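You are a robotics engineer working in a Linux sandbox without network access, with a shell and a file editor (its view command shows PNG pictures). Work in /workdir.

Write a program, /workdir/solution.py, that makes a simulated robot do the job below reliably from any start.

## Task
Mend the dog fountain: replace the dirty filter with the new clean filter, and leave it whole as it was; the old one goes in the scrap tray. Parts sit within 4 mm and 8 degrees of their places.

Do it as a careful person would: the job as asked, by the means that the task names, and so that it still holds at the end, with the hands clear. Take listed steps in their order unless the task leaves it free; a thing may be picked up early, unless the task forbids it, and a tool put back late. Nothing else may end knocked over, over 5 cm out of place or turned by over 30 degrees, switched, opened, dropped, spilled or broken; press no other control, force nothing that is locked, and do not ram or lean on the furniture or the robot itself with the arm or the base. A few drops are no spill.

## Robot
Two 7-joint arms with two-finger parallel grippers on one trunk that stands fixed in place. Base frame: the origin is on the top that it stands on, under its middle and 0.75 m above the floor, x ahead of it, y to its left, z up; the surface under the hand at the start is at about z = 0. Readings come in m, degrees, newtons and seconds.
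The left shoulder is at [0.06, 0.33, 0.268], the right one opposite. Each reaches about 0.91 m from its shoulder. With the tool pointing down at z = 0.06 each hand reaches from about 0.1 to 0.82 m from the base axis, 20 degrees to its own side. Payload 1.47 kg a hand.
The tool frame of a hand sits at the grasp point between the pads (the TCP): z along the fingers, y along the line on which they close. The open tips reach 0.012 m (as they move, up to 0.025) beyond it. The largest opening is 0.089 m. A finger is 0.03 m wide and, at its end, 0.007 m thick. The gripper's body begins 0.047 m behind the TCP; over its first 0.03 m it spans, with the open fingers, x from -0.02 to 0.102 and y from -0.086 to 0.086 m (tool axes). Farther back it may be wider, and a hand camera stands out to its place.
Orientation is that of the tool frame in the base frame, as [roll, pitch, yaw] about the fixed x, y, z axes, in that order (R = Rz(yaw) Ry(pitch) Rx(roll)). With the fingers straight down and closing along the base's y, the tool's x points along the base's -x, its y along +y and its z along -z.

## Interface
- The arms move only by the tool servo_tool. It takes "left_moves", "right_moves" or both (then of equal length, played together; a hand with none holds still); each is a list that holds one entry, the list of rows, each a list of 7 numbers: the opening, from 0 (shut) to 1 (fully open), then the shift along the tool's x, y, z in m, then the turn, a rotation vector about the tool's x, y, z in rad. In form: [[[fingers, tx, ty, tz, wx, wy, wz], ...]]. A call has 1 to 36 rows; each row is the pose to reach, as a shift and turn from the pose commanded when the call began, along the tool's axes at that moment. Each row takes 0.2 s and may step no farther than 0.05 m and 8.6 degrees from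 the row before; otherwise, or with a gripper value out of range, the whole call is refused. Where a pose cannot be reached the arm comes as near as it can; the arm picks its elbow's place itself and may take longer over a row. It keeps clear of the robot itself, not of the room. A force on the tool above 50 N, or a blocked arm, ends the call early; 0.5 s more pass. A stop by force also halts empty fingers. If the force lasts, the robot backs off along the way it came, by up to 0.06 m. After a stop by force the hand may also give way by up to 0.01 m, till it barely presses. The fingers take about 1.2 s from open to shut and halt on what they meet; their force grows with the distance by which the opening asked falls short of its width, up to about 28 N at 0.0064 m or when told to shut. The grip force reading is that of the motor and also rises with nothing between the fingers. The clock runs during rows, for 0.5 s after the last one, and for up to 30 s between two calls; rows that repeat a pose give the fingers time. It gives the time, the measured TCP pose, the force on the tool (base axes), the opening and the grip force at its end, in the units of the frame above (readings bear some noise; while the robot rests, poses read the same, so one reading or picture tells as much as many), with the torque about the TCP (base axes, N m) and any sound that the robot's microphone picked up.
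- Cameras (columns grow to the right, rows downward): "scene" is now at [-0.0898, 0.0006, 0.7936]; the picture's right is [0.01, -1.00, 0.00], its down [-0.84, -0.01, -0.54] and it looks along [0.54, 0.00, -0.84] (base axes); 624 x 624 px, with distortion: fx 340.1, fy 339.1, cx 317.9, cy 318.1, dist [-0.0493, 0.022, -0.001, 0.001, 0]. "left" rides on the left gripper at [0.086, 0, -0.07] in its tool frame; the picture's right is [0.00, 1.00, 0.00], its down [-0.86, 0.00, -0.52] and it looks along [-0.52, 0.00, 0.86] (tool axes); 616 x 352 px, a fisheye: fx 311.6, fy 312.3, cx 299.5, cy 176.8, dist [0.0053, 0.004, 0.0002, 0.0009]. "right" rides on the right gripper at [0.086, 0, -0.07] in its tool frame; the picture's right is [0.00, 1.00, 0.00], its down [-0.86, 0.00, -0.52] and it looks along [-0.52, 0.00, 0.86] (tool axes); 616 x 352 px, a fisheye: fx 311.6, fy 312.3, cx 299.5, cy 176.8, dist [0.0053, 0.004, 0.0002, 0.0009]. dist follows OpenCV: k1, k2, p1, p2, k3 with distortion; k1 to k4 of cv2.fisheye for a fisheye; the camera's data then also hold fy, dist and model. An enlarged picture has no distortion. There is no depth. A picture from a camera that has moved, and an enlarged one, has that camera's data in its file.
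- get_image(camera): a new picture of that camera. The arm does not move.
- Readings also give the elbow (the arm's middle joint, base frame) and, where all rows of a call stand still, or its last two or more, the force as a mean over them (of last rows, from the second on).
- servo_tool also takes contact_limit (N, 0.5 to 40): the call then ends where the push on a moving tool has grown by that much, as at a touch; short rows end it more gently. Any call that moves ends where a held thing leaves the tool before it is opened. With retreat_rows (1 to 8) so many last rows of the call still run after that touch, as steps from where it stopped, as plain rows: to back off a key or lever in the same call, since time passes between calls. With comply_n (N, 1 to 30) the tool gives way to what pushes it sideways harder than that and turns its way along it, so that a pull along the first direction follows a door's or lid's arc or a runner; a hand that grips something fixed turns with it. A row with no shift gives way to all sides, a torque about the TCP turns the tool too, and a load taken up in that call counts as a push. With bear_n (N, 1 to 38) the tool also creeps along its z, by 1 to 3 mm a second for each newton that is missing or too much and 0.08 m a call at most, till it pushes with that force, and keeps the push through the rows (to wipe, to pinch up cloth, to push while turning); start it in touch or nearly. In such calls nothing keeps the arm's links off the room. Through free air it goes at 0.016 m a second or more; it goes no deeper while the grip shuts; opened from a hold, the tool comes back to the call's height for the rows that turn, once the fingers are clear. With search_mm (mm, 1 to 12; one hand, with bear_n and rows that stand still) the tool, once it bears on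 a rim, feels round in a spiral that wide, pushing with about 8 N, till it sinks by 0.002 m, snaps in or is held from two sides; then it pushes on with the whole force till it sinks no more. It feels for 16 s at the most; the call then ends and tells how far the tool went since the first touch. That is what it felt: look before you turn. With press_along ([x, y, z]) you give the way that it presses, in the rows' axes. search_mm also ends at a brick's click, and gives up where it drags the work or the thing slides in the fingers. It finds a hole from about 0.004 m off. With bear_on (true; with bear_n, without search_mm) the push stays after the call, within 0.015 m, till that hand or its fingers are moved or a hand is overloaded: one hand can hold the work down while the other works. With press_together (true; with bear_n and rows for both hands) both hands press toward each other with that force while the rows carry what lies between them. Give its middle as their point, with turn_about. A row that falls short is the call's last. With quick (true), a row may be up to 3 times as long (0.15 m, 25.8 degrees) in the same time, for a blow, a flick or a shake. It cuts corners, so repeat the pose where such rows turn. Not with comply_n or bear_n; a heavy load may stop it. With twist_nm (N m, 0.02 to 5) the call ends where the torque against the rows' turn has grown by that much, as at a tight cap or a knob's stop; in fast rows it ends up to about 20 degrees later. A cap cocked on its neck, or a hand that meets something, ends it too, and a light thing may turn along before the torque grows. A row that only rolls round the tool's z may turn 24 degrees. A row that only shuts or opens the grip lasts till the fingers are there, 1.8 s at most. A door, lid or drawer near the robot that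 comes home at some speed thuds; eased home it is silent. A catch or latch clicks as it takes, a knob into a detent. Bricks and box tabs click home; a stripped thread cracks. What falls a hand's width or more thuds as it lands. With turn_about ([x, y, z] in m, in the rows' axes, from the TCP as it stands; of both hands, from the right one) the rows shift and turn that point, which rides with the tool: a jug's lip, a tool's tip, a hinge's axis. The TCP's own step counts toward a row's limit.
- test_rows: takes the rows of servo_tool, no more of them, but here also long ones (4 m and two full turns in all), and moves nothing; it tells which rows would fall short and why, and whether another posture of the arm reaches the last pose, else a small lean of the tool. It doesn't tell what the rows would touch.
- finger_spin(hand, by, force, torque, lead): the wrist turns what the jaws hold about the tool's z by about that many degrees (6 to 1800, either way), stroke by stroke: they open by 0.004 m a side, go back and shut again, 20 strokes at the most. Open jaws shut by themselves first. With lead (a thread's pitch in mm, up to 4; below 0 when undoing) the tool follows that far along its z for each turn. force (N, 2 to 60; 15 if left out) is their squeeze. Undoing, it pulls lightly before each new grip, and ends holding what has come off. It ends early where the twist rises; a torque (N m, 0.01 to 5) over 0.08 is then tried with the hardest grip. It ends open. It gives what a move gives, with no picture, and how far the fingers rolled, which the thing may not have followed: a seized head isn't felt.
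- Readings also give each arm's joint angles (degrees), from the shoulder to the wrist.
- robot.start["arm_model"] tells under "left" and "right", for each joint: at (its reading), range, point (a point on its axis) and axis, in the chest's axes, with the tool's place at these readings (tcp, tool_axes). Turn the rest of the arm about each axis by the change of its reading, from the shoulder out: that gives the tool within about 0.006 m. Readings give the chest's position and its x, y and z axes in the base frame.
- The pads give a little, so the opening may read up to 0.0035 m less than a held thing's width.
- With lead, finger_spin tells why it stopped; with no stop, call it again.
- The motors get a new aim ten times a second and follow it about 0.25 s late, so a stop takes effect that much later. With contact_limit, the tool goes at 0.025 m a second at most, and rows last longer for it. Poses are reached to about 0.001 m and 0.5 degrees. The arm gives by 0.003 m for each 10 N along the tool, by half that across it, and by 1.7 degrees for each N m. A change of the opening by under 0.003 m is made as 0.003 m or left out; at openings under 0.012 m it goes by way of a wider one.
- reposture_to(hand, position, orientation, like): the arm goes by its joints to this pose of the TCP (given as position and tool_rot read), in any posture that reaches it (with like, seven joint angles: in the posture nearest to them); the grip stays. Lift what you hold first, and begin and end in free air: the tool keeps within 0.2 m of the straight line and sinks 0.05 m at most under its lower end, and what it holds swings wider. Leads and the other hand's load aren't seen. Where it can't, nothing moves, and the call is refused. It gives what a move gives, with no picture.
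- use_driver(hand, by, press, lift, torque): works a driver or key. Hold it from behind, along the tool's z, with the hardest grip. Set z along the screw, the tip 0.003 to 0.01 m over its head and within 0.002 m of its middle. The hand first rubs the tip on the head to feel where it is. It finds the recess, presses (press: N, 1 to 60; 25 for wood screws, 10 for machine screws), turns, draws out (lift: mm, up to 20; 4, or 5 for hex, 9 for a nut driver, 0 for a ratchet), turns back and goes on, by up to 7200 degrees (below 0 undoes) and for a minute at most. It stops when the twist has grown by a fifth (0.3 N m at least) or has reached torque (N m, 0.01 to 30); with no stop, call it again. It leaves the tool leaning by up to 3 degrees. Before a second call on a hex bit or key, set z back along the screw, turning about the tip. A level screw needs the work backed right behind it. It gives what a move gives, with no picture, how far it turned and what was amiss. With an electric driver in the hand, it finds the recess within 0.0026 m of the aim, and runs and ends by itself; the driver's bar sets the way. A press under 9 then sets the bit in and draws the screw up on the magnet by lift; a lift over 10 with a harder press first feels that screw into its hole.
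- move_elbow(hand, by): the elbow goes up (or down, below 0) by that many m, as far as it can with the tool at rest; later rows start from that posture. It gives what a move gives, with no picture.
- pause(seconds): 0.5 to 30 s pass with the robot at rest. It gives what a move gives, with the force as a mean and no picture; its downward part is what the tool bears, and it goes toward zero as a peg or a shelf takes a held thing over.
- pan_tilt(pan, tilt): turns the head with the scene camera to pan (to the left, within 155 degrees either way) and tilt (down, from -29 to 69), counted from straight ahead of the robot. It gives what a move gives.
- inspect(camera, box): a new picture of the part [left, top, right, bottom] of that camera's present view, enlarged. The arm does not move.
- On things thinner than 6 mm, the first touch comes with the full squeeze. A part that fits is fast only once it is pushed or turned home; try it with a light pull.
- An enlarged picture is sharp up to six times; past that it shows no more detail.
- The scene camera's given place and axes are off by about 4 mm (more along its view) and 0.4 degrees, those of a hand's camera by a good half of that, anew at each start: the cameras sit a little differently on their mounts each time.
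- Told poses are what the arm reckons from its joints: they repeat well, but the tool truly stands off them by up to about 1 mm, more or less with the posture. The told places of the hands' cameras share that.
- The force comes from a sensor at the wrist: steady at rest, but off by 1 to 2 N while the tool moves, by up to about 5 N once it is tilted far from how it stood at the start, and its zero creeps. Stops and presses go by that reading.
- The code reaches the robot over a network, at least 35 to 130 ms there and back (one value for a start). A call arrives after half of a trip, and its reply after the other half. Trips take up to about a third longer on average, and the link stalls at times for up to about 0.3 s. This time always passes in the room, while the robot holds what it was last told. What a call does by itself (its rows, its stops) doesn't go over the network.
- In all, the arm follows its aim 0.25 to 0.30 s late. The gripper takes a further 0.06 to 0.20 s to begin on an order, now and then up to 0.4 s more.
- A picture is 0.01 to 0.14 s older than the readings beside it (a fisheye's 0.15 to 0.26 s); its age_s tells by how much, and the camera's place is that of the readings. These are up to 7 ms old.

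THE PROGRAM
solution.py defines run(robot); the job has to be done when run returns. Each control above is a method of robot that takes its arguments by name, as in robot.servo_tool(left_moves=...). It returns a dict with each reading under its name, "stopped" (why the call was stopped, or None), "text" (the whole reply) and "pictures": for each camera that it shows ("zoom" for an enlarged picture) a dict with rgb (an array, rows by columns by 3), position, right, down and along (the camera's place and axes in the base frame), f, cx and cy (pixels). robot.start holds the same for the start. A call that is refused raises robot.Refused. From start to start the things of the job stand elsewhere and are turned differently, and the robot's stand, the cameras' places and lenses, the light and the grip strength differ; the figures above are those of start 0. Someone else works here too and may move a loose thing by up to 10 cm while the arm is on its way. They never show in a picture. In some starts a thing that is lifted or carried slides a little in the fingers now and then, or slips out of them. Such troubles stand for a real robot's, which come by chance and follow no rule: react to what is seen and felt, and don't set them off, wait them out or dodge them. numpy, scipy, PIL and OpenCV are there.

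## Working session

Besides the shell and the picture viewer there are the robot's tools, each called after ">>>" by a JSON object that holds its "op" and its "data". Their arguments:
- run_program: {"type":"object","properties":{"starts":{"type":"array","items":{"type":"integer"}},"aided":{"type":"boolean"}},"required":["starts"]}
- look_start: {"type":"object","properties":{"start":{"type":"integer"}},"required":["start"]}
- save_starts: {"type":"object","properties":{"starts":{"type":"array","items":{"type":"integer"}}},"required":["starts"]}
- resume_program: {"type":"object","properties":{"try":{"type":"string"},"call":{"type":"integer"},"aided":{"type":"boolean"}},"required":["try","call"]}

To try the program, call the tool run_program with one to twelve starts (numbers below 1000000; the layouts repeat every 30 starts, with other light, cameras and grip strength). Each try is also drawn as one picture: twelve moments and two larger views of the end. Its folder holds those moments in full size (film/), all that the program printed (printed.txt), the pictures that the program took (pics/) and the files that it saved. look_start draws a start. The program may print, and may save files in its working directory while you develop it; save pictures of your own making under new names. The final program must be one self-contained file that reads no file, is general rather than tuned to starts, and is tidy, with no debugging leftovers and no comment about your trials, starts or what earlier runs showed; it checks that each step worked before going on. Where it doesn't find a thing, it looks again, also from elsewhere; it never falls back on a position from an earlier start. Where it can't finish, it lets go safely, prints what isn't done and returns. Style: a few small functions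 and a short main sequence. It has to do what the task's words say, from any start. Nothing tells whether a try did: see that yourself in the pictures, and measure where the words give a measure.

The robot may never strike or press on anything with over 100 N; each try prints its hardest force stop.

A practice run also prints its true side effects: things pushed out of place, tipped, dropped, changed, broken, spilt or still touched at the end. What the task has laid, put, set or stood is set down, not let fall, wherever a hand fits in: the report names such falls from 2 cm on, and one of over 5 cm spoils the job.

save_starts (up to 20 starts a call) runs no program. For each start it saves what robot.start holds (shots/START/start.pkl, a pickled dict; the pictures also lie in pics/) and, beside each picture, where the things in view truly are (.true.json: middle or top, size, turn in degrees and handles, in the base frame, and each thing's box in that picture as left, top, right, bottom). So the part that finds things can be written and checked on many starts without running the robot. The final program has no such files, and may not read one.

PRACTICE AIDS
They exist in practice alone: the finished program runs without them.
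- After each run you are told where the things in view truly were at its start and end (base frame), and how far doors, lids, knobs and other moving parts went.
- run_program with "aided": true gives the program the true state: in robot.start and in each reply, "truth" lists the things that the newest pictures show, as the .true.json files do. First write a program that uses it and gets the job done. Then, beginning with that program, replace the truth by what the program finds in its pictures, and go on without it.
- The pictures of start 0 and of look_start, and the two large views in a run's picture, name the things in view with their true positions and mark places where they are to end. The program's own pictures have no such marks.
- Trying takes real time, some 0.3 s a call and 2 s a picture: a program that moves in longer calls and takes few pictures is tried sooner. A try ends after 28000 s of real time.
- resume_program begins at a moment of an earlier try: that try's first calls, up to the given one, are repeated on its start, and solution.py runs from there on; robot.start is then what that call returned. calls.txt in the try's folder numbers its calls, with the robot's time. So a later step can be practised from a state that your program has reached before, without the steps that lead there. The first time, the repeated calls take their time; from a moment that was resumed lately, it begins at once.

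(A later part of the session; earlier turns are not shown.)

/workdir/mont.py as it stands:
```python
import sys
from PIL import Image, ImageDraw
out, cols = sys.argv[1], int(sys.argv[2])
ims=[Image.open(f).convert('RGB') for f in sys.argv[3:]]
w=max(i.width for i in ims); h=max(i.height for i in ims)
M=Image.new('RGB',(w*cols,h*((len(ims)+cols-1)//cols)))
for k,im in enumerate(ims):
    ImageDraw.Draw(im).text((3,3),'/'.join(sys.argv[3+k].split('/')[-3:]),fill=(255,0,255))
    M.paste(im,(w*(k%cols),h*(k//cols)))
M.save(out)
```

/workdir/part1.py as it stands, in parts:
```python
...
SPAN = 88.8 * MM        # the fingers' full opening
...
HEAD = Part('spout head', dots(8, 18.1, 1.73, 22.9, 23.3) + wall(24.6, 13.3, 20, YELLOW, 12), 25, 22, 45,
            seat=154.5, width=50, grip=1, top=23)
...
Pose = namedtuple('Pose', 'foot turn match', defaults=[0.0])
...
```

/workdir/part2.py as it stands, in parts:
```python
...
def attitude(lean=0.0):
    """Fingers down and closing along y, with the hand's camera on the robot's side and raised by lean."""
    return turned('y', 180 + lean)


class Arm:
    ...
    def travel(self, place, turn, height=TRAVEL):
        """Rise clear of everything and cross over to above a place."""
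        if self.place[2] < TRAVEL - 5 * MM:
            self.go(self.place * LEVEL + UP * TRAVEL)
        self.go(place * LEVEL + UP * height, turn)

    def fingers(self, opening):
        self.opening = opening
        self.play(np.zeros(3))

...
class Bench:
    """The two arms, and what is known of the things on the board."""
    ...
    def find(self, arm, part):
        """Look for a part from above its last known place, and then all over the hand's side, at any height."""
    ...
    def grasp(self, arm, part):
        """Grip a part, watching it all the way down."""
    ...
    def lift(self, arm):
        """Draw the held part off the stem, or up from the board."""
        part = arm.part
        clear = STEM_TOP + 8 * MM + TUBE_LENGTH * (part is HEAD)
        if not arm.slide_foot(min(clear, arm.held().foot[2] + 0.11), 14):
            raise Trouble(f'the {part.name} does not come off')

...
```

>>> {"op": "run_program", "data": {"starts": [30,33,34,35,36,38,39,40]}}

```text
start 30: the program ran to its end; ended at 753 s after 639 calls; force stops 0; side effects: none; picture: runs/027_start30/film.png
truly, at the start (base frame, m): clean filter middle [0.47, 0.377, 0.019], turned 171.0 degrees; drinking dish middle [0.336, 0.0, 0.114], turned -90.0 degrees; spout tube middle [0.336, 0.0, 0.144], turned -90.0 degrees; spout head middle [0.336, 0.0, 0.166], turned -90.0 degrees; fountain scrap top [0.436, -0.36, 0.01], turned -90.0 degrees; dog fountain middle [0.336, 0.0, 0.077], turned -90.0 degrees; grey work board middle [0.366, 0.0, 0.003], turned -90.0 degrees
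truly, at the end (base frame, m): drinking dish middle [0.335, 0.0, 0.114], turned -90.0 degrees; spout tube middle [0.336, 0.0, 0.144], turned -90.0 degrees; spout head middle [0.336, 0.0, 0.166], turned -90.0 degrees; dirty filter middle [0.437, -0.359, 0.023], turned -87.0 degrees; fountain scrap top [0.428, -0.36, 0.01], turned -89.0 degrees; scrap tray middle [0.428, -0.36, 0.019], turned -89.0 degrees; dog fountain middle [0.336, 0.0, 0.077], turned -90.0 degrees; dog fountain leaflet middle [0.725, -0.354, 0.133], turned -101.0 degrees; grey work board middle [0.366, 0.0, 0.003], turned -90.0 degrees; folded purple t-shirt middle [0.715, 0.345, 0.031], turned 91.0 degrees; folded green t-shirt middle [0.705, 0.341, 0.01], turned 89.0 degrees
 end 639 calls 753s

start 33: the program ran to its end; ended at 1025 s after 881 calls; force stops 0; side effects: none; picture: runs/027_start33/film.png
truly, at the start (base frame, m): clean filter middle [0.442, 0.268, 0.019], turned -34.0 degrees; drinking dish middle [0.336, 0.0, 0.114], turned -90.0 degrees; spout tube middle [0.336, 0.0, 0.144], turned -90.0 degrees; spout head middle [0.336, 0.0, 0.166], turned -90.0 degrees; fountain scrap top [0.436, -0.36, 0.01], turned -90.0 degrees; dog fountain middle [0.336, 0.0, 0.077], turned -90.0 degrees; scrap tray middle [0.436, -0.36, 0.019], turned -90.0 degrees; grey work board middle [0.366, 0.0, 0.003], turned -90.0 degrees
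truly, at the end (base frame, m): drinking dish middle [0.335, 0.0, 0.114], turned -90.0 degrees; spout tube middle [0.336, 0.0, 0.144], turned -91.0 degrees; spout head middle [0.336, 0.0, 0.166], turned -91.0 degrees; dirty filter middle [0.435, -0.36, 0.023], turned -90.0 degrees; fountain scrap top [0.436, -0.36, 0.01], turned -90.0 degrees; scrap tray middle [0.436, -0.36, 0.019], turned -90.0 degrees; dog fountain leaflet middle [0.693, -0.362, 0.133], turned -89.0 degrees; dog fountain middle [0.336, 0.0, 0.077], turned -90.0 degrees; grey work board middle [0.366, 0.0, 0.003], turned -90.0 degrees; folded purple t-shirt middle [0.715, 0.345, 0.031], turned 91.0 degrees; folded green t-shirt middle [0.705, 0.34, 0.01], turned 89.0 degrees
 end 881 calls 1024s

start 34: the program ran to its end; ended at 987 s after 917 calls; force stops 0; side effects: none; picture: runs/027_start34/film.png
truly, at the start (base frame, m): clean filter middle [0.427, 0.332, 0.019], turned 140.0 degrees; drinking dish middle [0.336, 0.1, 0.114], turned -90.0 degrees; spout tube middle [0.336, 0.1, 0.144], turned -90.0 degrees; spout head middle [0.336, 0.1, 0.166], turned -90.0 degrees; fountain scrap top [0.436, -0.26, 0.01], turned -90.0 degrees; dog fountain middle [0.336, 0.1, 0.077], turned -90.0 degrees; grey work board middle [0.366, 0.1, 0.003], turned -90.0 degrees; scrap tray middle [0.436, -0.26, 0.019], turned -90.0 degrees
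truly, at the end (base frame, m): drinking dish middle [0.337, 0.1, 0.114], turned -90.0 degrees; spout tube middle [0.336, 0.1, 0.144], turned -95.0 degrees; spout head middle [0.336, 0.1, 0.166], turned -90.0 degrees; dirty filter middle [0.435, -0.259, 0.023], turned -90.0 degrees; fountain scrap top [0.436, -0.26, 0.01], turned -90.0 degrees; scrap tray middle [0.436, -0.26, 0.019], turned -90.0 degrees; dog fountain middle [0.336, 0.1, 0.077], turned -90.0 degrees; grey work board middle [0.366, 0.1, 0.003], turned -90.0 degrees; dog fountain leaflet middle [0.747, -0.233, 0.133], turned -95.0 degrees; folded purple t-shirt middle [0.715, 0.445, 0.031], turned 91.0 degrees; folded green t-shirt middle [0.705, 0.441, 0.01], turned 89.0 degrees
 end 917 calls 987s

start 35: the program ran to its end; ended at 1042 s after 986 calls; force stops 0; side effects: none; picture: runs/027_start35/film.png
truly, at the start (base frame, m): clean filter middle [0.363, 0.373, 0.019], turned 158.0 degrees; drinking dish middle [0.336, 0.0, 0.114], turned -90.0 degrees; spout tube middle [0.336, 0.0, 0.144], turned -90.0 degrees; spout head middle [0.336, 0.0, 0.166], turned -90.0 degrees; fountain scrap top [0.436, -0.36, 0.01], turned -90.0 degrees; dog fountain middle [0.336, 0.0, 0.077], turned -90.0 degrees; grey work board middle [0.366, 0.0, 0.003], turned -90.0 degrees; scrap tray middle [0.436, -0.36, 0.019], turned -90.0 degrees
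truly, at the end (base frame, m): drinking dish middle [0.336, -0.001, 0.114], turned -90.0 degrees; spout tube middle [0.336, 0.0, 0.144], turned -90.0 degrees; spout head middle [0.336, 0.0, 0.166], turned -90.0 degrees; dirty filter middle [0.434, -0.359, 0.023], turned -89.0 degrees; fountain scrap top [0.436, -0.36, 0.01], turned -90.0 degrees; scrap tray middle [0.436, -0.36, 0.019], turned -90.0 degrees; dog fountain middle [0.336, 0.0, 0.077], turned -90.0 degrees; dog fountain leaflet middle [0.73, -0.334, 0.133], turned -96.0 degrees; grey work board middle [0.366, 0.0, 0.003], turned -90.0 degrees; folded purple t-shirt middle [0.715, 0.345, 0.031], turned 91.0 degrees; folded green t-shirt middle [0.705, 0.34, 0.01], turned 89.0 degrees
 end 986 calls 1042s

start 36: the program ran to its end; ended at 261 s after 221 calls; force stops 0; side effects: none; picture: runs/027_start36/film.png
truly, at the start (base frame, m): clean filter middle [0.373, 0.256, 0.019], turned -88.0 degrees; drinking dish middle [0.336, 0.0, 0.114], turned -90.0 degrees; spout tube middle [0.336, 0.0, 0.144], turned -90.0 degrees; spout head middle [0.336, 0.0, 0.166], turned -90.0 degrees; fountain scrap top [0.436, -0.36, 0.01], turned -90.0 degrees; dog fountain middle [0.336, 0.0, 0.077], turned -90.0 degrees; grey work board middle [0.366, 0.0, 0.003], turned -90.0 degrees; scrap tray middle [0.436, -0.36, 0.019], turned -90.0 degrees
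truly, at the end (base frame, m): clean filter middle [0.373, 0.256, 0.019], turned -88.0 degrees; drinking dish middle [0.336, 0.0, 0.114], turned -90.0 degrees; spout tube middle [0.513, 0.166, 0.018], turned -166.0 degrees; spout head middle [0.477, 0.159, 0.018], turned -90.0 degrees; fountain scrap top [0.436, -0.36, 0.01], turned -90.0 degrees; scrap tray middle [0.436, -0.36, 0.019], turned -90.0 degrees; dog fountain middle [0.336, 0.0, 0.077], turned -90.0 degrees; grey work board middle [0.366, 0.0, 0.003], turned -90.0 degrees; dog fountain leaflet middle [0.75, -0.357, 0.133], turned -92.0 degrees; folded purple t-shirt middle [0.715, 0.345, 0.031], turned 91.0 degrees; folded green t-shirt middle [0.705, 0.34, 0.01], turned 89.0 degrees
[159 181s] TROUBLE the spout tube is not in the fingers
[160 182s] TROUBLE the spout tube is not in the fingers
[161 182s] TROUBLE the spout tube is not in the fingers
[180 205s] TROUBLE the spout tube has moved
[196 230s] TROUBLE the spout tube has moved
[215 254s] TROUBLE the spout tube has moved
Stopped because the spout tube has moved. Not done: taking the fountain apart, scrapping the dirty filter, fitting the clean filter, putting the fountain togeth
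 end 221 calls 261s

start 38: the program ran to its end; ended at 928 s after 765 calls; force stops 0; side effects: none; picture: runs/027_start38/film.png
truly, at the start (base frame, m): clean filter middle [0.333, 0.383, 0.019], turned -22.0 degrees; drinking dish middle [0.336, 0.0, 0.114], turned -90.0 degrees; spout tube middle [0.336, 0.0, 0.144], turned -90.0 degrees; spout head middle [0.336, 0.0, 0.166], turned -90.0 degrees; fountain scrap top [0.436, -0.36, 0.01], turned -90.0 degrees; dog fountain middle [0.336, 0.0, 0.077], turned -90.0 degrees; grey work board middle [0.366, 0.0, 0.003], turned -90.0 degrees; scrap tray middle [0.436, -0.36, 0.019], turned -90.0 degrees
truly, at the end (base frame, m): drinking dish middle [0.335, -0.001, 0.114], turned -90.0 degrees; spout tube middle [0.336, -0.001, 0.144], turned -93.0 degrees; spout head middle [0.336, 0.0, 0.166], turned -93.0 degrees; dirty filter middle [0.435, -0.36, 0.023], turned -90.0 degrees; fountain scrap top [0.436, -0.36, 0.01], turned -90.0 degrees; scrap tray middle [0.436, -0.36, 0.019], turned -90.0 degrees; dog fountain leaflet middle [0.699, -0.35, 0.133], turned -87.0 degrees; dog fountain middle [0.336, -0.001, 0.077], turned -90.0 degrees; grey work board middle [0.366, 0.0, 0.003], turned -90.0 degrees; folded purple t-shirt middle [0.715, 0.345, 0.031], turned 91.0 degrees; folded green t-shirt middle [0.705, 0.34, 0.01], turned 89.0 degrees
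[87 118s] TROUBLE the right hand cannot get to [ 0.3 -0.2  0.1]
 end 765 calls 928s

start 39: the program ran to its end; ended at 1322 s after 1155 calls; force stops 0; side effects: none; picture: runs/027_start39/film.png
truly, at the start (base frame, m): clean filter middle [0.415, 0.353, 0.019], turned 69.0 degrees; drinking dish middle [0.336, 0.05, 0.114], turned -90.0 degrees; spout tube middle [0.336, 0.05, 0.144], turned -90.0 degrees; spout head middle [0.336, 0.05, 0.166], turned -90.0 degrees; fountain scrap top [0.436, -0.31, 0.01], turned -90.0 degrees; dog fountain middle [0.336, 0.05, 0.077], turned -90.0 degrees; grey work board middle [0.366, 0.05, 0.003], turned -90.0 degrees; scrap tray middle [0.436, -0.31, 0.019], turned -90.0 degrees
truly, at the end (base frame, m): drinking dish middle [0.335, 0.051, 0.114], turned -95.0 degrees; spout tube middle [0.335, 0.05, 0.144], turned -93.0 degrees; spout head middle [0.335, 0.051, 0.166], turned -90.0 degrees; dirty filter middle [0.434, -0.31, 0.023], turned -90.0 degrees; fountain scrap top [0.436, -0.31, 0.01], turned -90.0 degrees; scrap tray middle [0.436, -0.31, 0.019], turned -90.0 degrees; dog fountain leaflet middle [0.706, -0.309, 0.133], turned -89.0 degrees; dog fountain middle [0.335, 0.05, 0.077], turned -90.0 degrees; grey work board middle [0.366, 0.05, 0.003], turned -90.0 degrees; folded purple t-shirt middle [0.715, 0.395, 0.031], turned 91.0 degrees; folded green t-shirt middle [0.705, 0.39, 0.01], turned 89.0 degrees
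[90 122s] TROUBLE the right hand cannot get to [ 0.3 -0.1  0.1]
[304 365s] TROUBLE the right hand cannot get to [ 0.3 -0.1  0.1]
[773 926s] TROUBLE the drinking dish is not in the fingers
[774 927s] TROUBLE the drinking dish is not in the fingers
[775 928s] TROUBLE the drinking dish is not in the fingers
 end 1155 calls 1322s

start 40: the program ran to its end; ended at 786 s after 654 calls; force stops 0; side effects: none; picture: runs/027_start40/film.png
truly, at the start (base frame, m): clean filter middle [0.343, 0.361, 0.019], turned 125.0 degrees; drinking dish middle [0.336, 0.1, 0.114], turned -90.0 degrees; spout tube middle [0.336, 0.1, 0.144], turned -90.0 degrees; spout head middle [0.336, 0.1, 0.166], turned -90.0 degrees; fountain scrap top [0.436, -0.26, 0.01], turned -90.0 degrees; dog fountain middle [0.336, 0.1, 0.077], turned -90.0 degrees; grey work board middle [0.366, 0.1, 0.003], turned -90.0 degrees
truly, at the end (base frame, m): drinking dish middle [0.336, 0.099, 0.114], turned -90.0 degrees; spout tube middle [0.336, 0.1, 0.144], turned -90.0 degrees; spout head middle [0.336, 0.1, 0.166], turned -90.0 degrees; dirty filter middle [0.434, -0.258, 0.023], turned -90.0 degrees; fountain scrap top [0.436, -0.26, 0.01], turned -90.0 degrees; scrap tray middle [0.436, -0.26, 0.019], turned -90.0 degrees; dog fountain middle [0.336, 0.1, 0.077], turned -90.0 degrees; grey work board middle [0.366, 0.1, 0.003], turned -90.0 degrees; dog fountain leaflet middle [0.739, -0.255, 0.133], turned -88.0 degrees; folded purple t-shirt middle [0.715, 0.445, 0.031], turned 91.0 degrees; folded green t-shirt middle [0.705, 0.44, 0.01], turned 89.0 degrees
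 end 654 calls 786s
```

```bash
cd /workdir; python summ.py 027; sed -n '/MOVE left spout tube/,$p' runs/027_start36/debug.txt | cut -c1-170; awk '$1>=145 && $1<=162' runs/027_start36/trace.txt | cut -c1-150
```

```text
027_start30 join pull [-7.3] snap [12.2] miss [] low {'sstra': 0.51, 'hstra': 0.51, 'hfilt': 0.49} sounds [] stops []
027_start33 tube pull [-12.8, -8.5] snap [20.5, 15.4] miss [] low {'sfilt': 0.5, 'stube': 0.0, 'hfilt': 0.41} sounds [] stops []
027_start34 tube pull [-13.3, -11.8] snap [24.9, 18.6] miss [('head', 1)] low {'stube': 0.0, 'hfilt': 0.43} sounds [] stops []
027_start35 tube pull [-12.6, -14.4] snap [22.7, 14.2] miss [('head', 2)] low {'stube': 0.0, 'hfilt': 0.47} sounds [] stops []
027_start36 tube pull [-13.8, -12.9] snap [] miss [] low {'stube': 0.0} sounds ['thud'] stops []
027_start38 join pull [-16.1] snap [23.6] miss [] low {'sstra': 0.49, 'hfilt': 0.49} sounds [] stops []
027_start39 tube pull [-14.3, -19.8] snap [26.7, 27.4] miss [] low {'stube': 0.0, 'sdish': 0.39, 'hdish': 0.27, 'sstra': 0.51, 'hfilt': 0.44} sounds [] stops []
027_start40 join pull [-10.1] snap [14.1] miss [] low {'sstra': 0.5, 'hfilt': 0.5} sounds [] stops []
[105 123s] MOVE left spout tube park
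[111 130s]   axis #15 [335.7   1. ] [('drin', '0.87', '103.9')] None
[114 133s]   axis #16 [335.7   1. ] [('drin', '1.00', '103.8')] None
[114 133s]   sight spout tube #16 [335.7   1.  124. ] yaw 0 tilt 0.0 m 0.00 
[119 137s]   axis #17 [335.1   1.3] [('drin', '1.00', '103.7')] None
[119 137s]   sight spout tube #17 [335.1   1.3 124. ] yaw 0 tilt 0.0 m 0.00 
[122 141s]   axis #18 [335.    1.3] [('drin', '0.88', '103.7')] None
[122 141s]   sight spout tube #18 [335.    1.3 124. ] yaw 0 tilt 0.0 m 0.00 
[125 144s]   axis #19 [334.9   1.4] [('drin', '0.76', '103.7')] None
[125 144s]   sight spout tube #19 [334.9   1.4 124. ] yaw 0 tilt 0.0 m 0.00 
[133 152s]   ! l [335.2   0.1 166.2] ['heard: pop']
[140 159s]   slide l 169.3 16 True [335.2  -0.1 171.2] load [-0.1  0.2  0. ] foot 137.9
[153 170s]   slide l 189.3 14 True [334.8   0.1 190. ] load [ 0.1  0.1 -0.2] foot 156.7
[153 170s]   spot [499.9 256.4   6. ]
[159 181s]   ! l [499.9 254.5 155.4] ['heard: thud', 'stopped in row 18 (left hand): the held thing left the tool; the commanded pose is now the measured one', 'stopped i
[159 181s] TROUBLE the spout tube is not in the fingers
[160 182s] TROUBLE the spout tube is not in the fingers
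[161 182s] TROUBLE the spout tube is not in the fingers
[172 196s]   axis #21 [335.5   1.2] [('drin', '1.00', '103.9')] None
[175 200s]   sight spout tube #22 [466.2 196.1 135.2] yaw 0 tilt 0.0 m 0.71 
[180 205s]   sight spout tube #23 NONE [438.1 180.5 139.9] yaw -0 tilt 0.0 m 0.43 
[180 205s] TROUBLE the spout tube has moved
[189 217s]   axis #24 [336.3   1.1] [('drin', '1.00', '104.8')] None
[192 221s]   sight spout tube #25 NONE [452.3 172.8 140.5] yaw -1 tilt 0.0 m 0.63 
[193 221s]   sight spout tube #26 [377.2 252.   43.5] yaw 0 tilt 0.0 m 0.75 
[196 230s]   sight spout tube #27 NONE [351.4 256.2  49.8] yaw -0 tilt 0.0 m 0.58 
[196 230s] TROUBLE the spout tube has moved
[208 244s]   axis #28 [335.9   1.3] [('drin', '1.00', '104.0')] None
[211 248s]   sight spout tube #29 [363.9 255.8  79.2] yaw 0 tilt 0.0 m 0.75 
[215 254s]   sight spout tube #30 NONE [348.  256.9  59.1] yaw -0 tilt 0.0 m 0.54 
[215 254s] TROUBLE the spout tube has moved
Stopped because the spout tube has moved. Not done: taking the fountain apart, scrapping the dirty filter, fitting the clean filter, putting the fountain together.
145 163.7 l [335.3  -0.2 181.6] [179.9, -0.2, 179.7] F [0.1, 0.1, -0.2] w 0.0239  
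146 164.5 l [335.3  -0.2 182.7] [179.9, -0.2, 179.7] F [-0.2, 0.3, -0.1] w 0.0239  
147 165.4 l [335.4   0.1 184. ] [179.9, -0.2, 179.7] F [0.0, 0.2, -0.1] w 0.0239  
148 166.2 l [334.2  -0.2 184.6] [179.9, -0.2, 179.7] F [0.1, 0.3, -0.1] w 0.0239  
149 167.0 l [334.7  -0.3 185.5] [179.9, -0.2, 179.7] F [0.2, 0.2, -0.1] w 0.0239  
150 167.8 l [335.8  -0.1 186.6] [179.9, -0.2, 179.7] F [0.1, 0.3, 0.0] w 0.0239  
151 168.7 l [334.5  -0.1 187.7] [179.9, -0.2, 179.7] F [0.1, 0.3, 0.0] w 0.0239  
152 169.5 l [335.8  -0.2 188.6] [179.9, -0.2, 179.7] F [0.1, 0.1, -0.3] w 0.0239  
153 170.3 l [334.8   0.1 190. ] [179.9, -0.2, 179.7] F [0.3, 0.2, -0.2] w 0.0239  
154 171.7 l [335.6   0.1 230.5] [179.9, -0.2, 179.7] F [0.2, 0.2, -0.2] w 0.0239  
155 172.5 l [334.3   0.3 229.2] [179.9, -0.2, 179.7] F [0.3, 0.2, -0.2] w 0.0239 G 
156 175.9 l [499.5 256.  230.6] [179.9, -0.2, 179.7] F [0.3, 0.1, 0.0] w 0.0239  
157 176.8 l [500.3 254.4 229.4] [179.9, -0.2, 179.7] F [0.1, 0.2, -0.3] w 0.0239 G 
159 180.8 l [499.9 254.5 155.4] [179.9, 0.2, 179.7] F [0.4, 0.0, 0.0] w 0.0 G ['heard: thud', 'stopped in row 18 (left hand): the held thing left the 
160 181.6 l [499.9 254.3 156.3] [-180.0, 0.3, 179.7] F [0.3, 0.1, 0.0] w 0.0  
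161 182.4 l [500.  254.4 155.2] [-180.0, 0.2, 179.7] F [0.1, 0.1, -0.1] w 0.0  
162 183.6 l [499.9 254.4 155.1] [179.9, 0.2, 179.7] F [0.4, 0.1, 0.0] w 0.0201  
```

```bash
cd /workdir && awk '$1>=78 && $1<=92' runs/027_start38/trace.txt | grep " r " | cut -c1-230;  awk '$1>=82 && $1<=94' runs/027_start39/trace.txt | grep " r " | cut -c1-230; sed -n '/MOVE right dirty/,/MOVE left/p' runs/027_start30/debug.txt | cut -c1-190 | tail -n 10
```

```text
86 117.5 r [336.4 -94.4 131.4] [134.6, 0.1, -179.9] F [-0.3, 0.1, 0.8] w 0.0 G ['stopped in row 4 (right hand): the force on the tool changed by as much as was asked; the commanded pose now l']
87 118.5 r [336.7 -94.4 131.3] [134.6, 0.1, -179.9] F [0.1, 0.0, 0.9] w 0.0 G ['stopped in row 2 (right hand): the force on the tool changed by as much as was asked; the commanded pose now l']
89 120.6 r [335.3 -43.4 130.8] [134.7, 0.0, 179.8] F [0.0, -2.4, 3.6] w 0.0 G ['stopped in row 4 (right hand): the force on the tool changed by as much as was asked; the commanded pose now l']
90 121.6 r [335.3 -43.7 131.1] [134.7, 0.0, 179.8] F [0.4, -2.2, 4.5] w 0.0 G ['stopped in row 2 (right hand): the force on the tool changed by as much as was asked; the commanded pose now l']
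[221 273s]   sight dirty filter #34 [336.   -0.5  55.3] yaw -30 tilt 0.0 m 0.67 
[224 277s]   sight dirty filter #35 [336.   -0.8  55.6] yaw -30 tilt 0.0 m 0.62 
[239 295s]   slide r 198.3 14 True [343.4  -0.2 198.5] load [ 0.   0.3 -0.4] foot 156.2
[243 300s]   sight scrap tray #36 [ 435.1 -359.5    7.8] yaw 0 tilt 0.0 m 0.65 
[246 303s]   hold dirty filter #37 moved [-0.6  1.4  0.7] 0.0deg m 0.58 
[249 312s]   hold dirty filter #38 moved [ 0.4 -0.5 -0.5] 0.0deg m 0.49 
[258 322s]   slide r 46.2 4 False [ 443.1 -359.2   52. ] load [-1.1 -0.4  6.5] foot 9.8
[263 327s]   sight dirty filter #39 [ 436.4 -359.7   10.2] yaw -27 tilt 0.0 m 0.63 
[268 332s]   sight scrap tray #40 [ 427.4 -359.9    8.3] yaw 1 tilt 0.0 m 1.00 
[268 332s] MOVE left clean filter fit
```

```bash
cd /workdir && sed -n '/MOVE right drinking dish fit/,/MOVE left spout tube fit/p' runs/027_start39/debug.txt | cut -c1-150 | sed -n '1,32p'; awk '$1>=253 && $1<=262' runs/027_start30/trace.txt | cut -c1-110
```

```text
[746 891s] MOVE right drinking dish fit
[753 897s]   axis #87 [335.5  51.5] [('drin', '0.22', '103.7'), ('bowl', '0.79', '5.7')] None
[756 900s]   sight drinking dish #88 [ 272.4 -156.1    5.9] yaw -0 tilt 0.0 m 1.00 
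[760 910s]   sight drinking dish #89 [ 272.3 -155.3    6.1] yaw -0 tilt 0.0 m 0.92 
[763 914s]   sight drinking dish #90 [ 272.  -155.5    6.5] yaw -0 tilt 0.0 m 0.83 
[766 917s]   sight drinking dish #91 [ 272.2 -155.4    6.3] yaw -0 tilt 0.0 m 0.74 
[773 926s]   ! r [ 271.9 -155.4  101.7] ['stopped in row 16 (right hand): the held thing left the tool; the commanded pose is now the measured one', '
[773 926s] TROUBLE the drinking dish is not in the fingers
[774 927s] TROUBLE the drinking dish is not in the fingers
[775 928s] TROUBLE the drinking dish is not in the fingers
[785 941s]   axis #92 [335.9  50.5] [('drin', '0.21', '105.3'), ('bowl', '0.96', '5.7')] None
[788 945s]   sight drinking dish #93 NONE [ 259.4 -158.    71.8] yaw -6 tilt 0.0 m 0.39 
[791 947s]   sight drinking dish #94 [ 271.2 -157.1    6.1] yaw -0 tilt 0.0 m 1.00 
[795 959s]   sight drinking dish #95 [ 271.4 -156.5    6.3] yaw -0 tilt 0.0 m 0.93 
[797 962s]   sight drinking dish #96 [ 270.6 -156.     6.3] yaw -0 tilt 0.0 m 0.81 
[799 965s]   sight drinking dish #97 [ 271.2 -156.6    6.5] yaw -0 tilt 0.0 m 0.78 
[814 983s]   slide r 147.6 14 True [ 271.  -156.3  147.8] load [ 0.1  0.  -1.4] foot 116.7
[819 988s]   hold drinking dish #98 moved [-0.6 -1.7 -0.4] 4.7deg m 0.39 
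[821 992s]   hold drinking dish #99 moved [ 2.   1.3 -2.2] 3.5deg m 0.27 
[831 1001s]   slide r 175.1 7 True [335.9  51.1 174.5] load [0.2 0.3 0. ] foot 143.4
[844 1013s]   slide r 142.6 6 True [336.1  51.1 142.4] load [-0.2  0.2  3. ] foot 111.3
[844 1013s]   slide r 138.1 3 False [336.1  51.1 142.4] load [-0.2  0.2  3. ] foot 111.3
[849 1017s]   axis #100 [335.8  51.1] [('drin', '0.90', '104.3')] None
[849 1017s]   sight drinking dish #100 [335.8  51.1 104.4] yaw -5 tilt 0.0 m 0.90 
[849 1017s] MOVE left spout tube fit
253 317.8 r [ 442.4 -359.2   61.6] [179.8, -25.1, -179.9] F [0.2, -0.5, -0.2] w 0.0319  
254 319.0 r [ 442.3 -359.6   53.6] [179.8, -25.1, -179.9] F [0.0, -0.5, -0.3] w 0.0319 G 
255 319.8 r [ 442.5 -359.8   52.4] [179.8, -25.1, -179.9] F [-0.1, -0.4, -0.4] w 0.0319  
256 320.6 r [ 442.5 -359.7   52.4] [179.8, -25.1, -179.9] F [0.2, -0.3, -0.4] w 0.0319  
257 321.5 r [ 442.8 -359.6   52. ] [179.9, -25.0, -180.0] F [-0.8, -0.8, 3.3] w 0.0319  
258 322.3 r [ 443.1 -359.2   52. ] [179.9, -25.1, -179.4] F [-1.2, -0.9, 6.1] w 0.0319  
259 323.1 r [ 442.9 -359.8   50.6] [179.9, -25.0, -179.5] F [0.4, -0.5, 1.3] w 0.0319  
260 324.4 r [ 442.9 -359.7   50.5] [179.9, -25.0, -179.5] F [0.0, -0.4, 0.3] w 0.0521  
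261 325.8 r [ 442.7 -359.1  100.5] [180.0, -25.0, -179.5] F [0.0, -0.4, 0.5] w 0.0521  
262 326.6 r [ 442.8 -359.   100.3] [179.9, -25.0, -179.5] F [-0.1, -0.6, 0.4] w 0.0521 G 
```

```bash
cd /workdir && cat show.py | head -20; python show.py runs/027_start36 22 25 && echo ok
```

```text
import sys, pickle, numpy as np, cv2
from PIL import Image, ImageDraw
def sheet(ims, labels, cols, out):
    w=max(i.shape[1] for i in ims); h=max(i.shape[0] for i in ims)
    M=Image.new('RGB',(w*cols,h*((len(ims)+cols-1)//cols)))
    for k,(a,l) in enumerate(zip(ims,labels)):
        im=Image.fromarray(np.ascontiguousarray(a)).convert('RGB'); ImageDraw.Draw(im).text((3,3),str(l),fill=(255,0,255)); M.paste(im,(w*(k%cols),h*(k//cols)))
    M.save(out)
if __name__=='__main__':
    L=pickle.load(open(f'runs/{sys.argv[1]}/log.pkl','rb'))
    idx=[int(x) for x in sys.argv[2:]]
    sheet([L[i]['pic']['rgb'] for i in idx],[f"{i} {L[i]['tag']}" for i in idx],3,'pics/v.png')Traceback (most recent call last):
  File "/workdir/show.py", line 10, in <module>
    L=pickle.load(open(f'runs/{sys.argv[1]}/log.pkl','rb'))
                  ~~~~^^^^^^^^^^^^^^^^^^^^^^^^^^^^^^^^^^^^
FileNotFoundError: [Errno 2] No such file or directory: 'runs/runs/027_start36/log.pkl'
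```

View /workdir/pics/v.png

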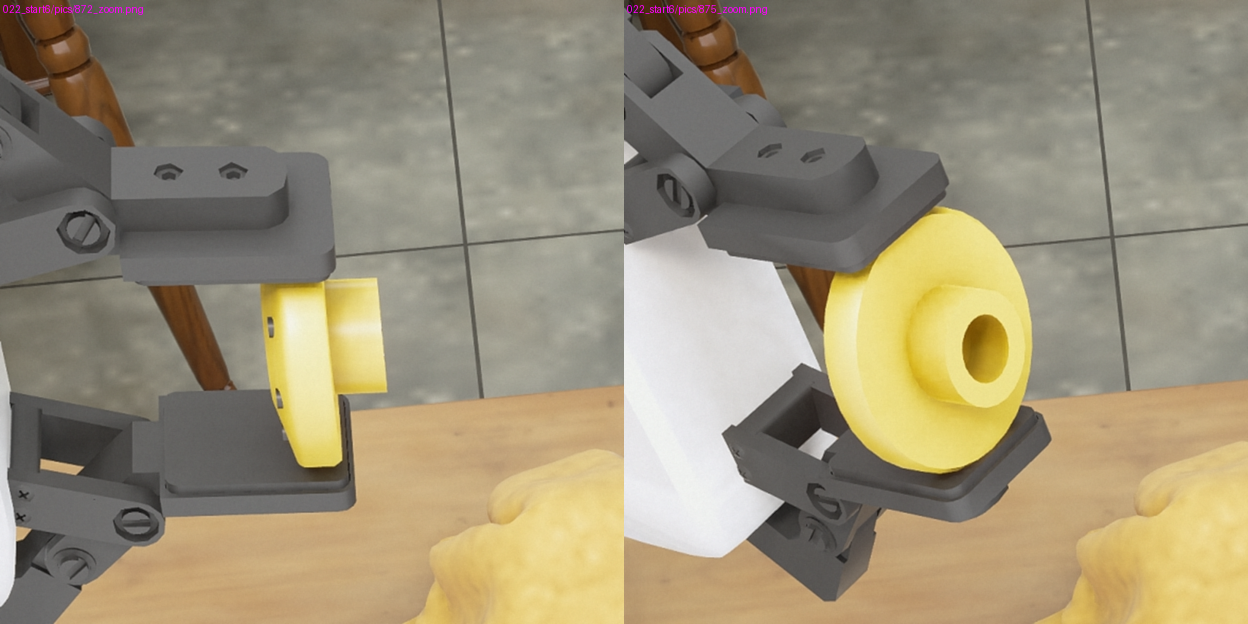

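```bash
cd /workdir && sed -i 's/for i in idx\],3,/for i in idx],2,/' show.py && python show.py 027_start39 98 99 && cp pics/v.png pics/a.png && python show.py 027_start36 22 26 && python mont.py pics/v2.png 1 pics/a.png pics/v.png
```

```text
(no output)
```

View /workdir/pics/v2.png

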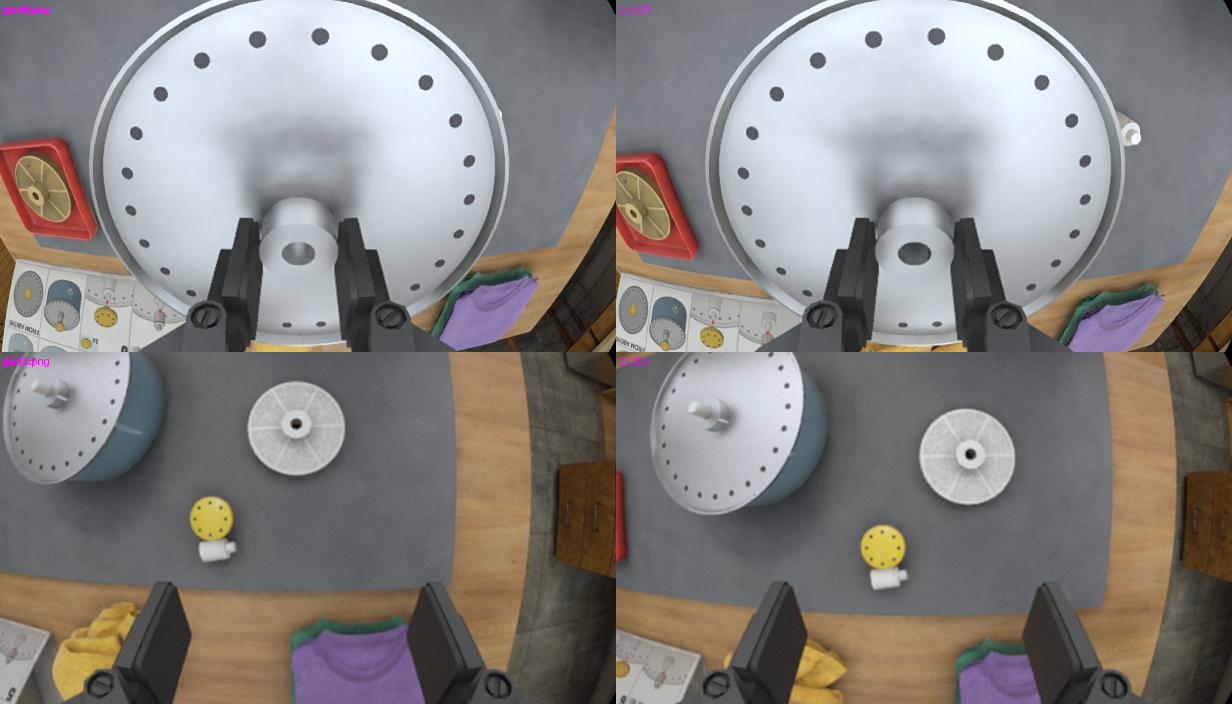

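```bash
cd /workdir && cat > t_drop.py <<'EOF'

def run(robot):
    import pickle
    log = []
    bench = Bench(robot); a = bench.left; a.opening = 0.0
    bench.axis = np.array([0.336, 0.0, 0.0])
    def shots(c):
        a.opening = SPAN
        for dx, dy, lean in ((0, 0, 25), (0.0, 0.1, 25), (0, 0, -10)):
            a.travel(c + [dx, dy, 0], attitude(lean), 0.25)
            r = robot.get_image(camera='left')
            log.append(dict(tag='', side='left', pic=r['pictures']['left'], truth={t['name']: t for t in r['truth']}))
        print([t for t in r['truth'] if 'spout' in t['name']])
    a.travel(bench.axis + [0.02, 0.04, 0], attitude(20)); a.fingers(0.06); robot.pause(seconds=2)
    shots(bench.axis)
    bench.where[HEAD] = Pose(np.array([0.477, 0.159, 0.006]), Rot.identity())
    bench.find(a, HEAD); bench.grasp(a, HEAD); bench.lift(a); a.part = None
    a.travel(np.array([0.48, 0.25, 0]), attitude(20), 0.15); a.fingers(0.08); robot.pause(seconds=2)
    shots(np.array([0.48, 0.25, 0]))
    pickle.dump(log, open('log.pkl', 'wb'))
EOF
cat part1.py part2.py t_drop.py > solution.py
```

```text
(no output)
```

>>> {"op": "resume_program", "data": {"try": "runs/027_start36", "call": 153, "aided": true}}

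```text
start 36: the program ran to its end; ended at 242 s after 55 calls; force stops 0; side effects: none; picture: runs/028_start36/film.png
truly, at the start (base frame, m): clean filter middle [0.373, 0.256, 0.019], turned -88.0 degrees; drinking dish middle [0.336, 0.0, 0.114], turned -90.0 degrees; spout tube middle [0.336, 0.0, 0.144], turned -90.0 degrees; spout head middle [0.336, 0.0, 0.166], turned -90.0 degrees; fountain scrap top [0.436, -0.36, 0.01], turned -90.0 degrees; dog fountain middle [0.336, 0.0, 0.077], turned -90.0 degrees; grey work board middle [0.366, 0.0, 0.003], turned -90.0 degrees; scrap tray middle [0.436, -0.36, 0.019], turned -90.0 degrees
truly, at the end (base frame, m): clean filter middle [0.373, 0.256, 0.019], turned -88.0 degrees; drinking dish middle [0.336, 0.0, 0.114], turned -90.0 degrees; spout tube middle [0.344, 0.04, 0.127], turned -92.0 degrees; spout head middle [0.497, 0.269, 0.018], turned 75.0 degrees; fountain scrap top [0.436, -0.36, 0.01], turned -90.0 degrees; scrap tray middle [0.436, -0.36, 0.019], turned -90.0 degrees; folded purple t-shirt middle [0.715, 0.345, 0.031], turned 91.0 degrees; folded green t-shirt middle [0.705, 0.34, 0.01], turned 89.0 degrees; dog fountain middle [0.336, 0.0, 0.077], turned -90.0 degrees; grey work board middle [0.366, 0.0, 0.003], turned -90.0 degrees; yellow t-shirt middle [0.692, -0.009, 0.032], its own corners (two of the hem, then the upper outer ends) [[0.771, -0.005, 0.001], [0.699, -0.013, 0.001], [0.643, 0.089, 0.001], [0.747, -0.086, 0.001]], the middle of its top edge [0.608, 0.013, 0.005], 21% lying open; dog fountain leaflet middle [0.75, -0.357, 0.133], turned -92.0 degrees
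[{'name': 'spout tube', 'centre': [0.344, 0.04, 0.127], 'size': [0.024, 0.024, 0.04], 'yaw': -92.0, 'tilt': 0, 'foot_top_z': [0.107, 0.147]}, {'name': 'spout head', 'centre': [0.477, 0.159, 0.018], 'size': [0.05, 0.05, 0.023], 'yaw': -90.0, 'tilt': 0, 'foot_top_z': [0.006, 0.029]}]
[{'name': 'spout tube', 'centre': [0.344, 0.04, 0.127], 'size': [0.024, 0.024, 0.04], 'yaw': -92.0, 'tilt': 0, 'foot_top_z': [0.107, 0.147]}, {'name': 'spout head', 'centre': [0.497, 0.269, 0.018], 'size': [0.05, 0.05, 0.023], 'yaw': 75.0, 'tilt': 180, 'foot_top_z': [0.006, 0.029]}]
```

```bash
cd /workdir && python show.py 028_start36 0 2 3 5
```

```text
(no output)
```

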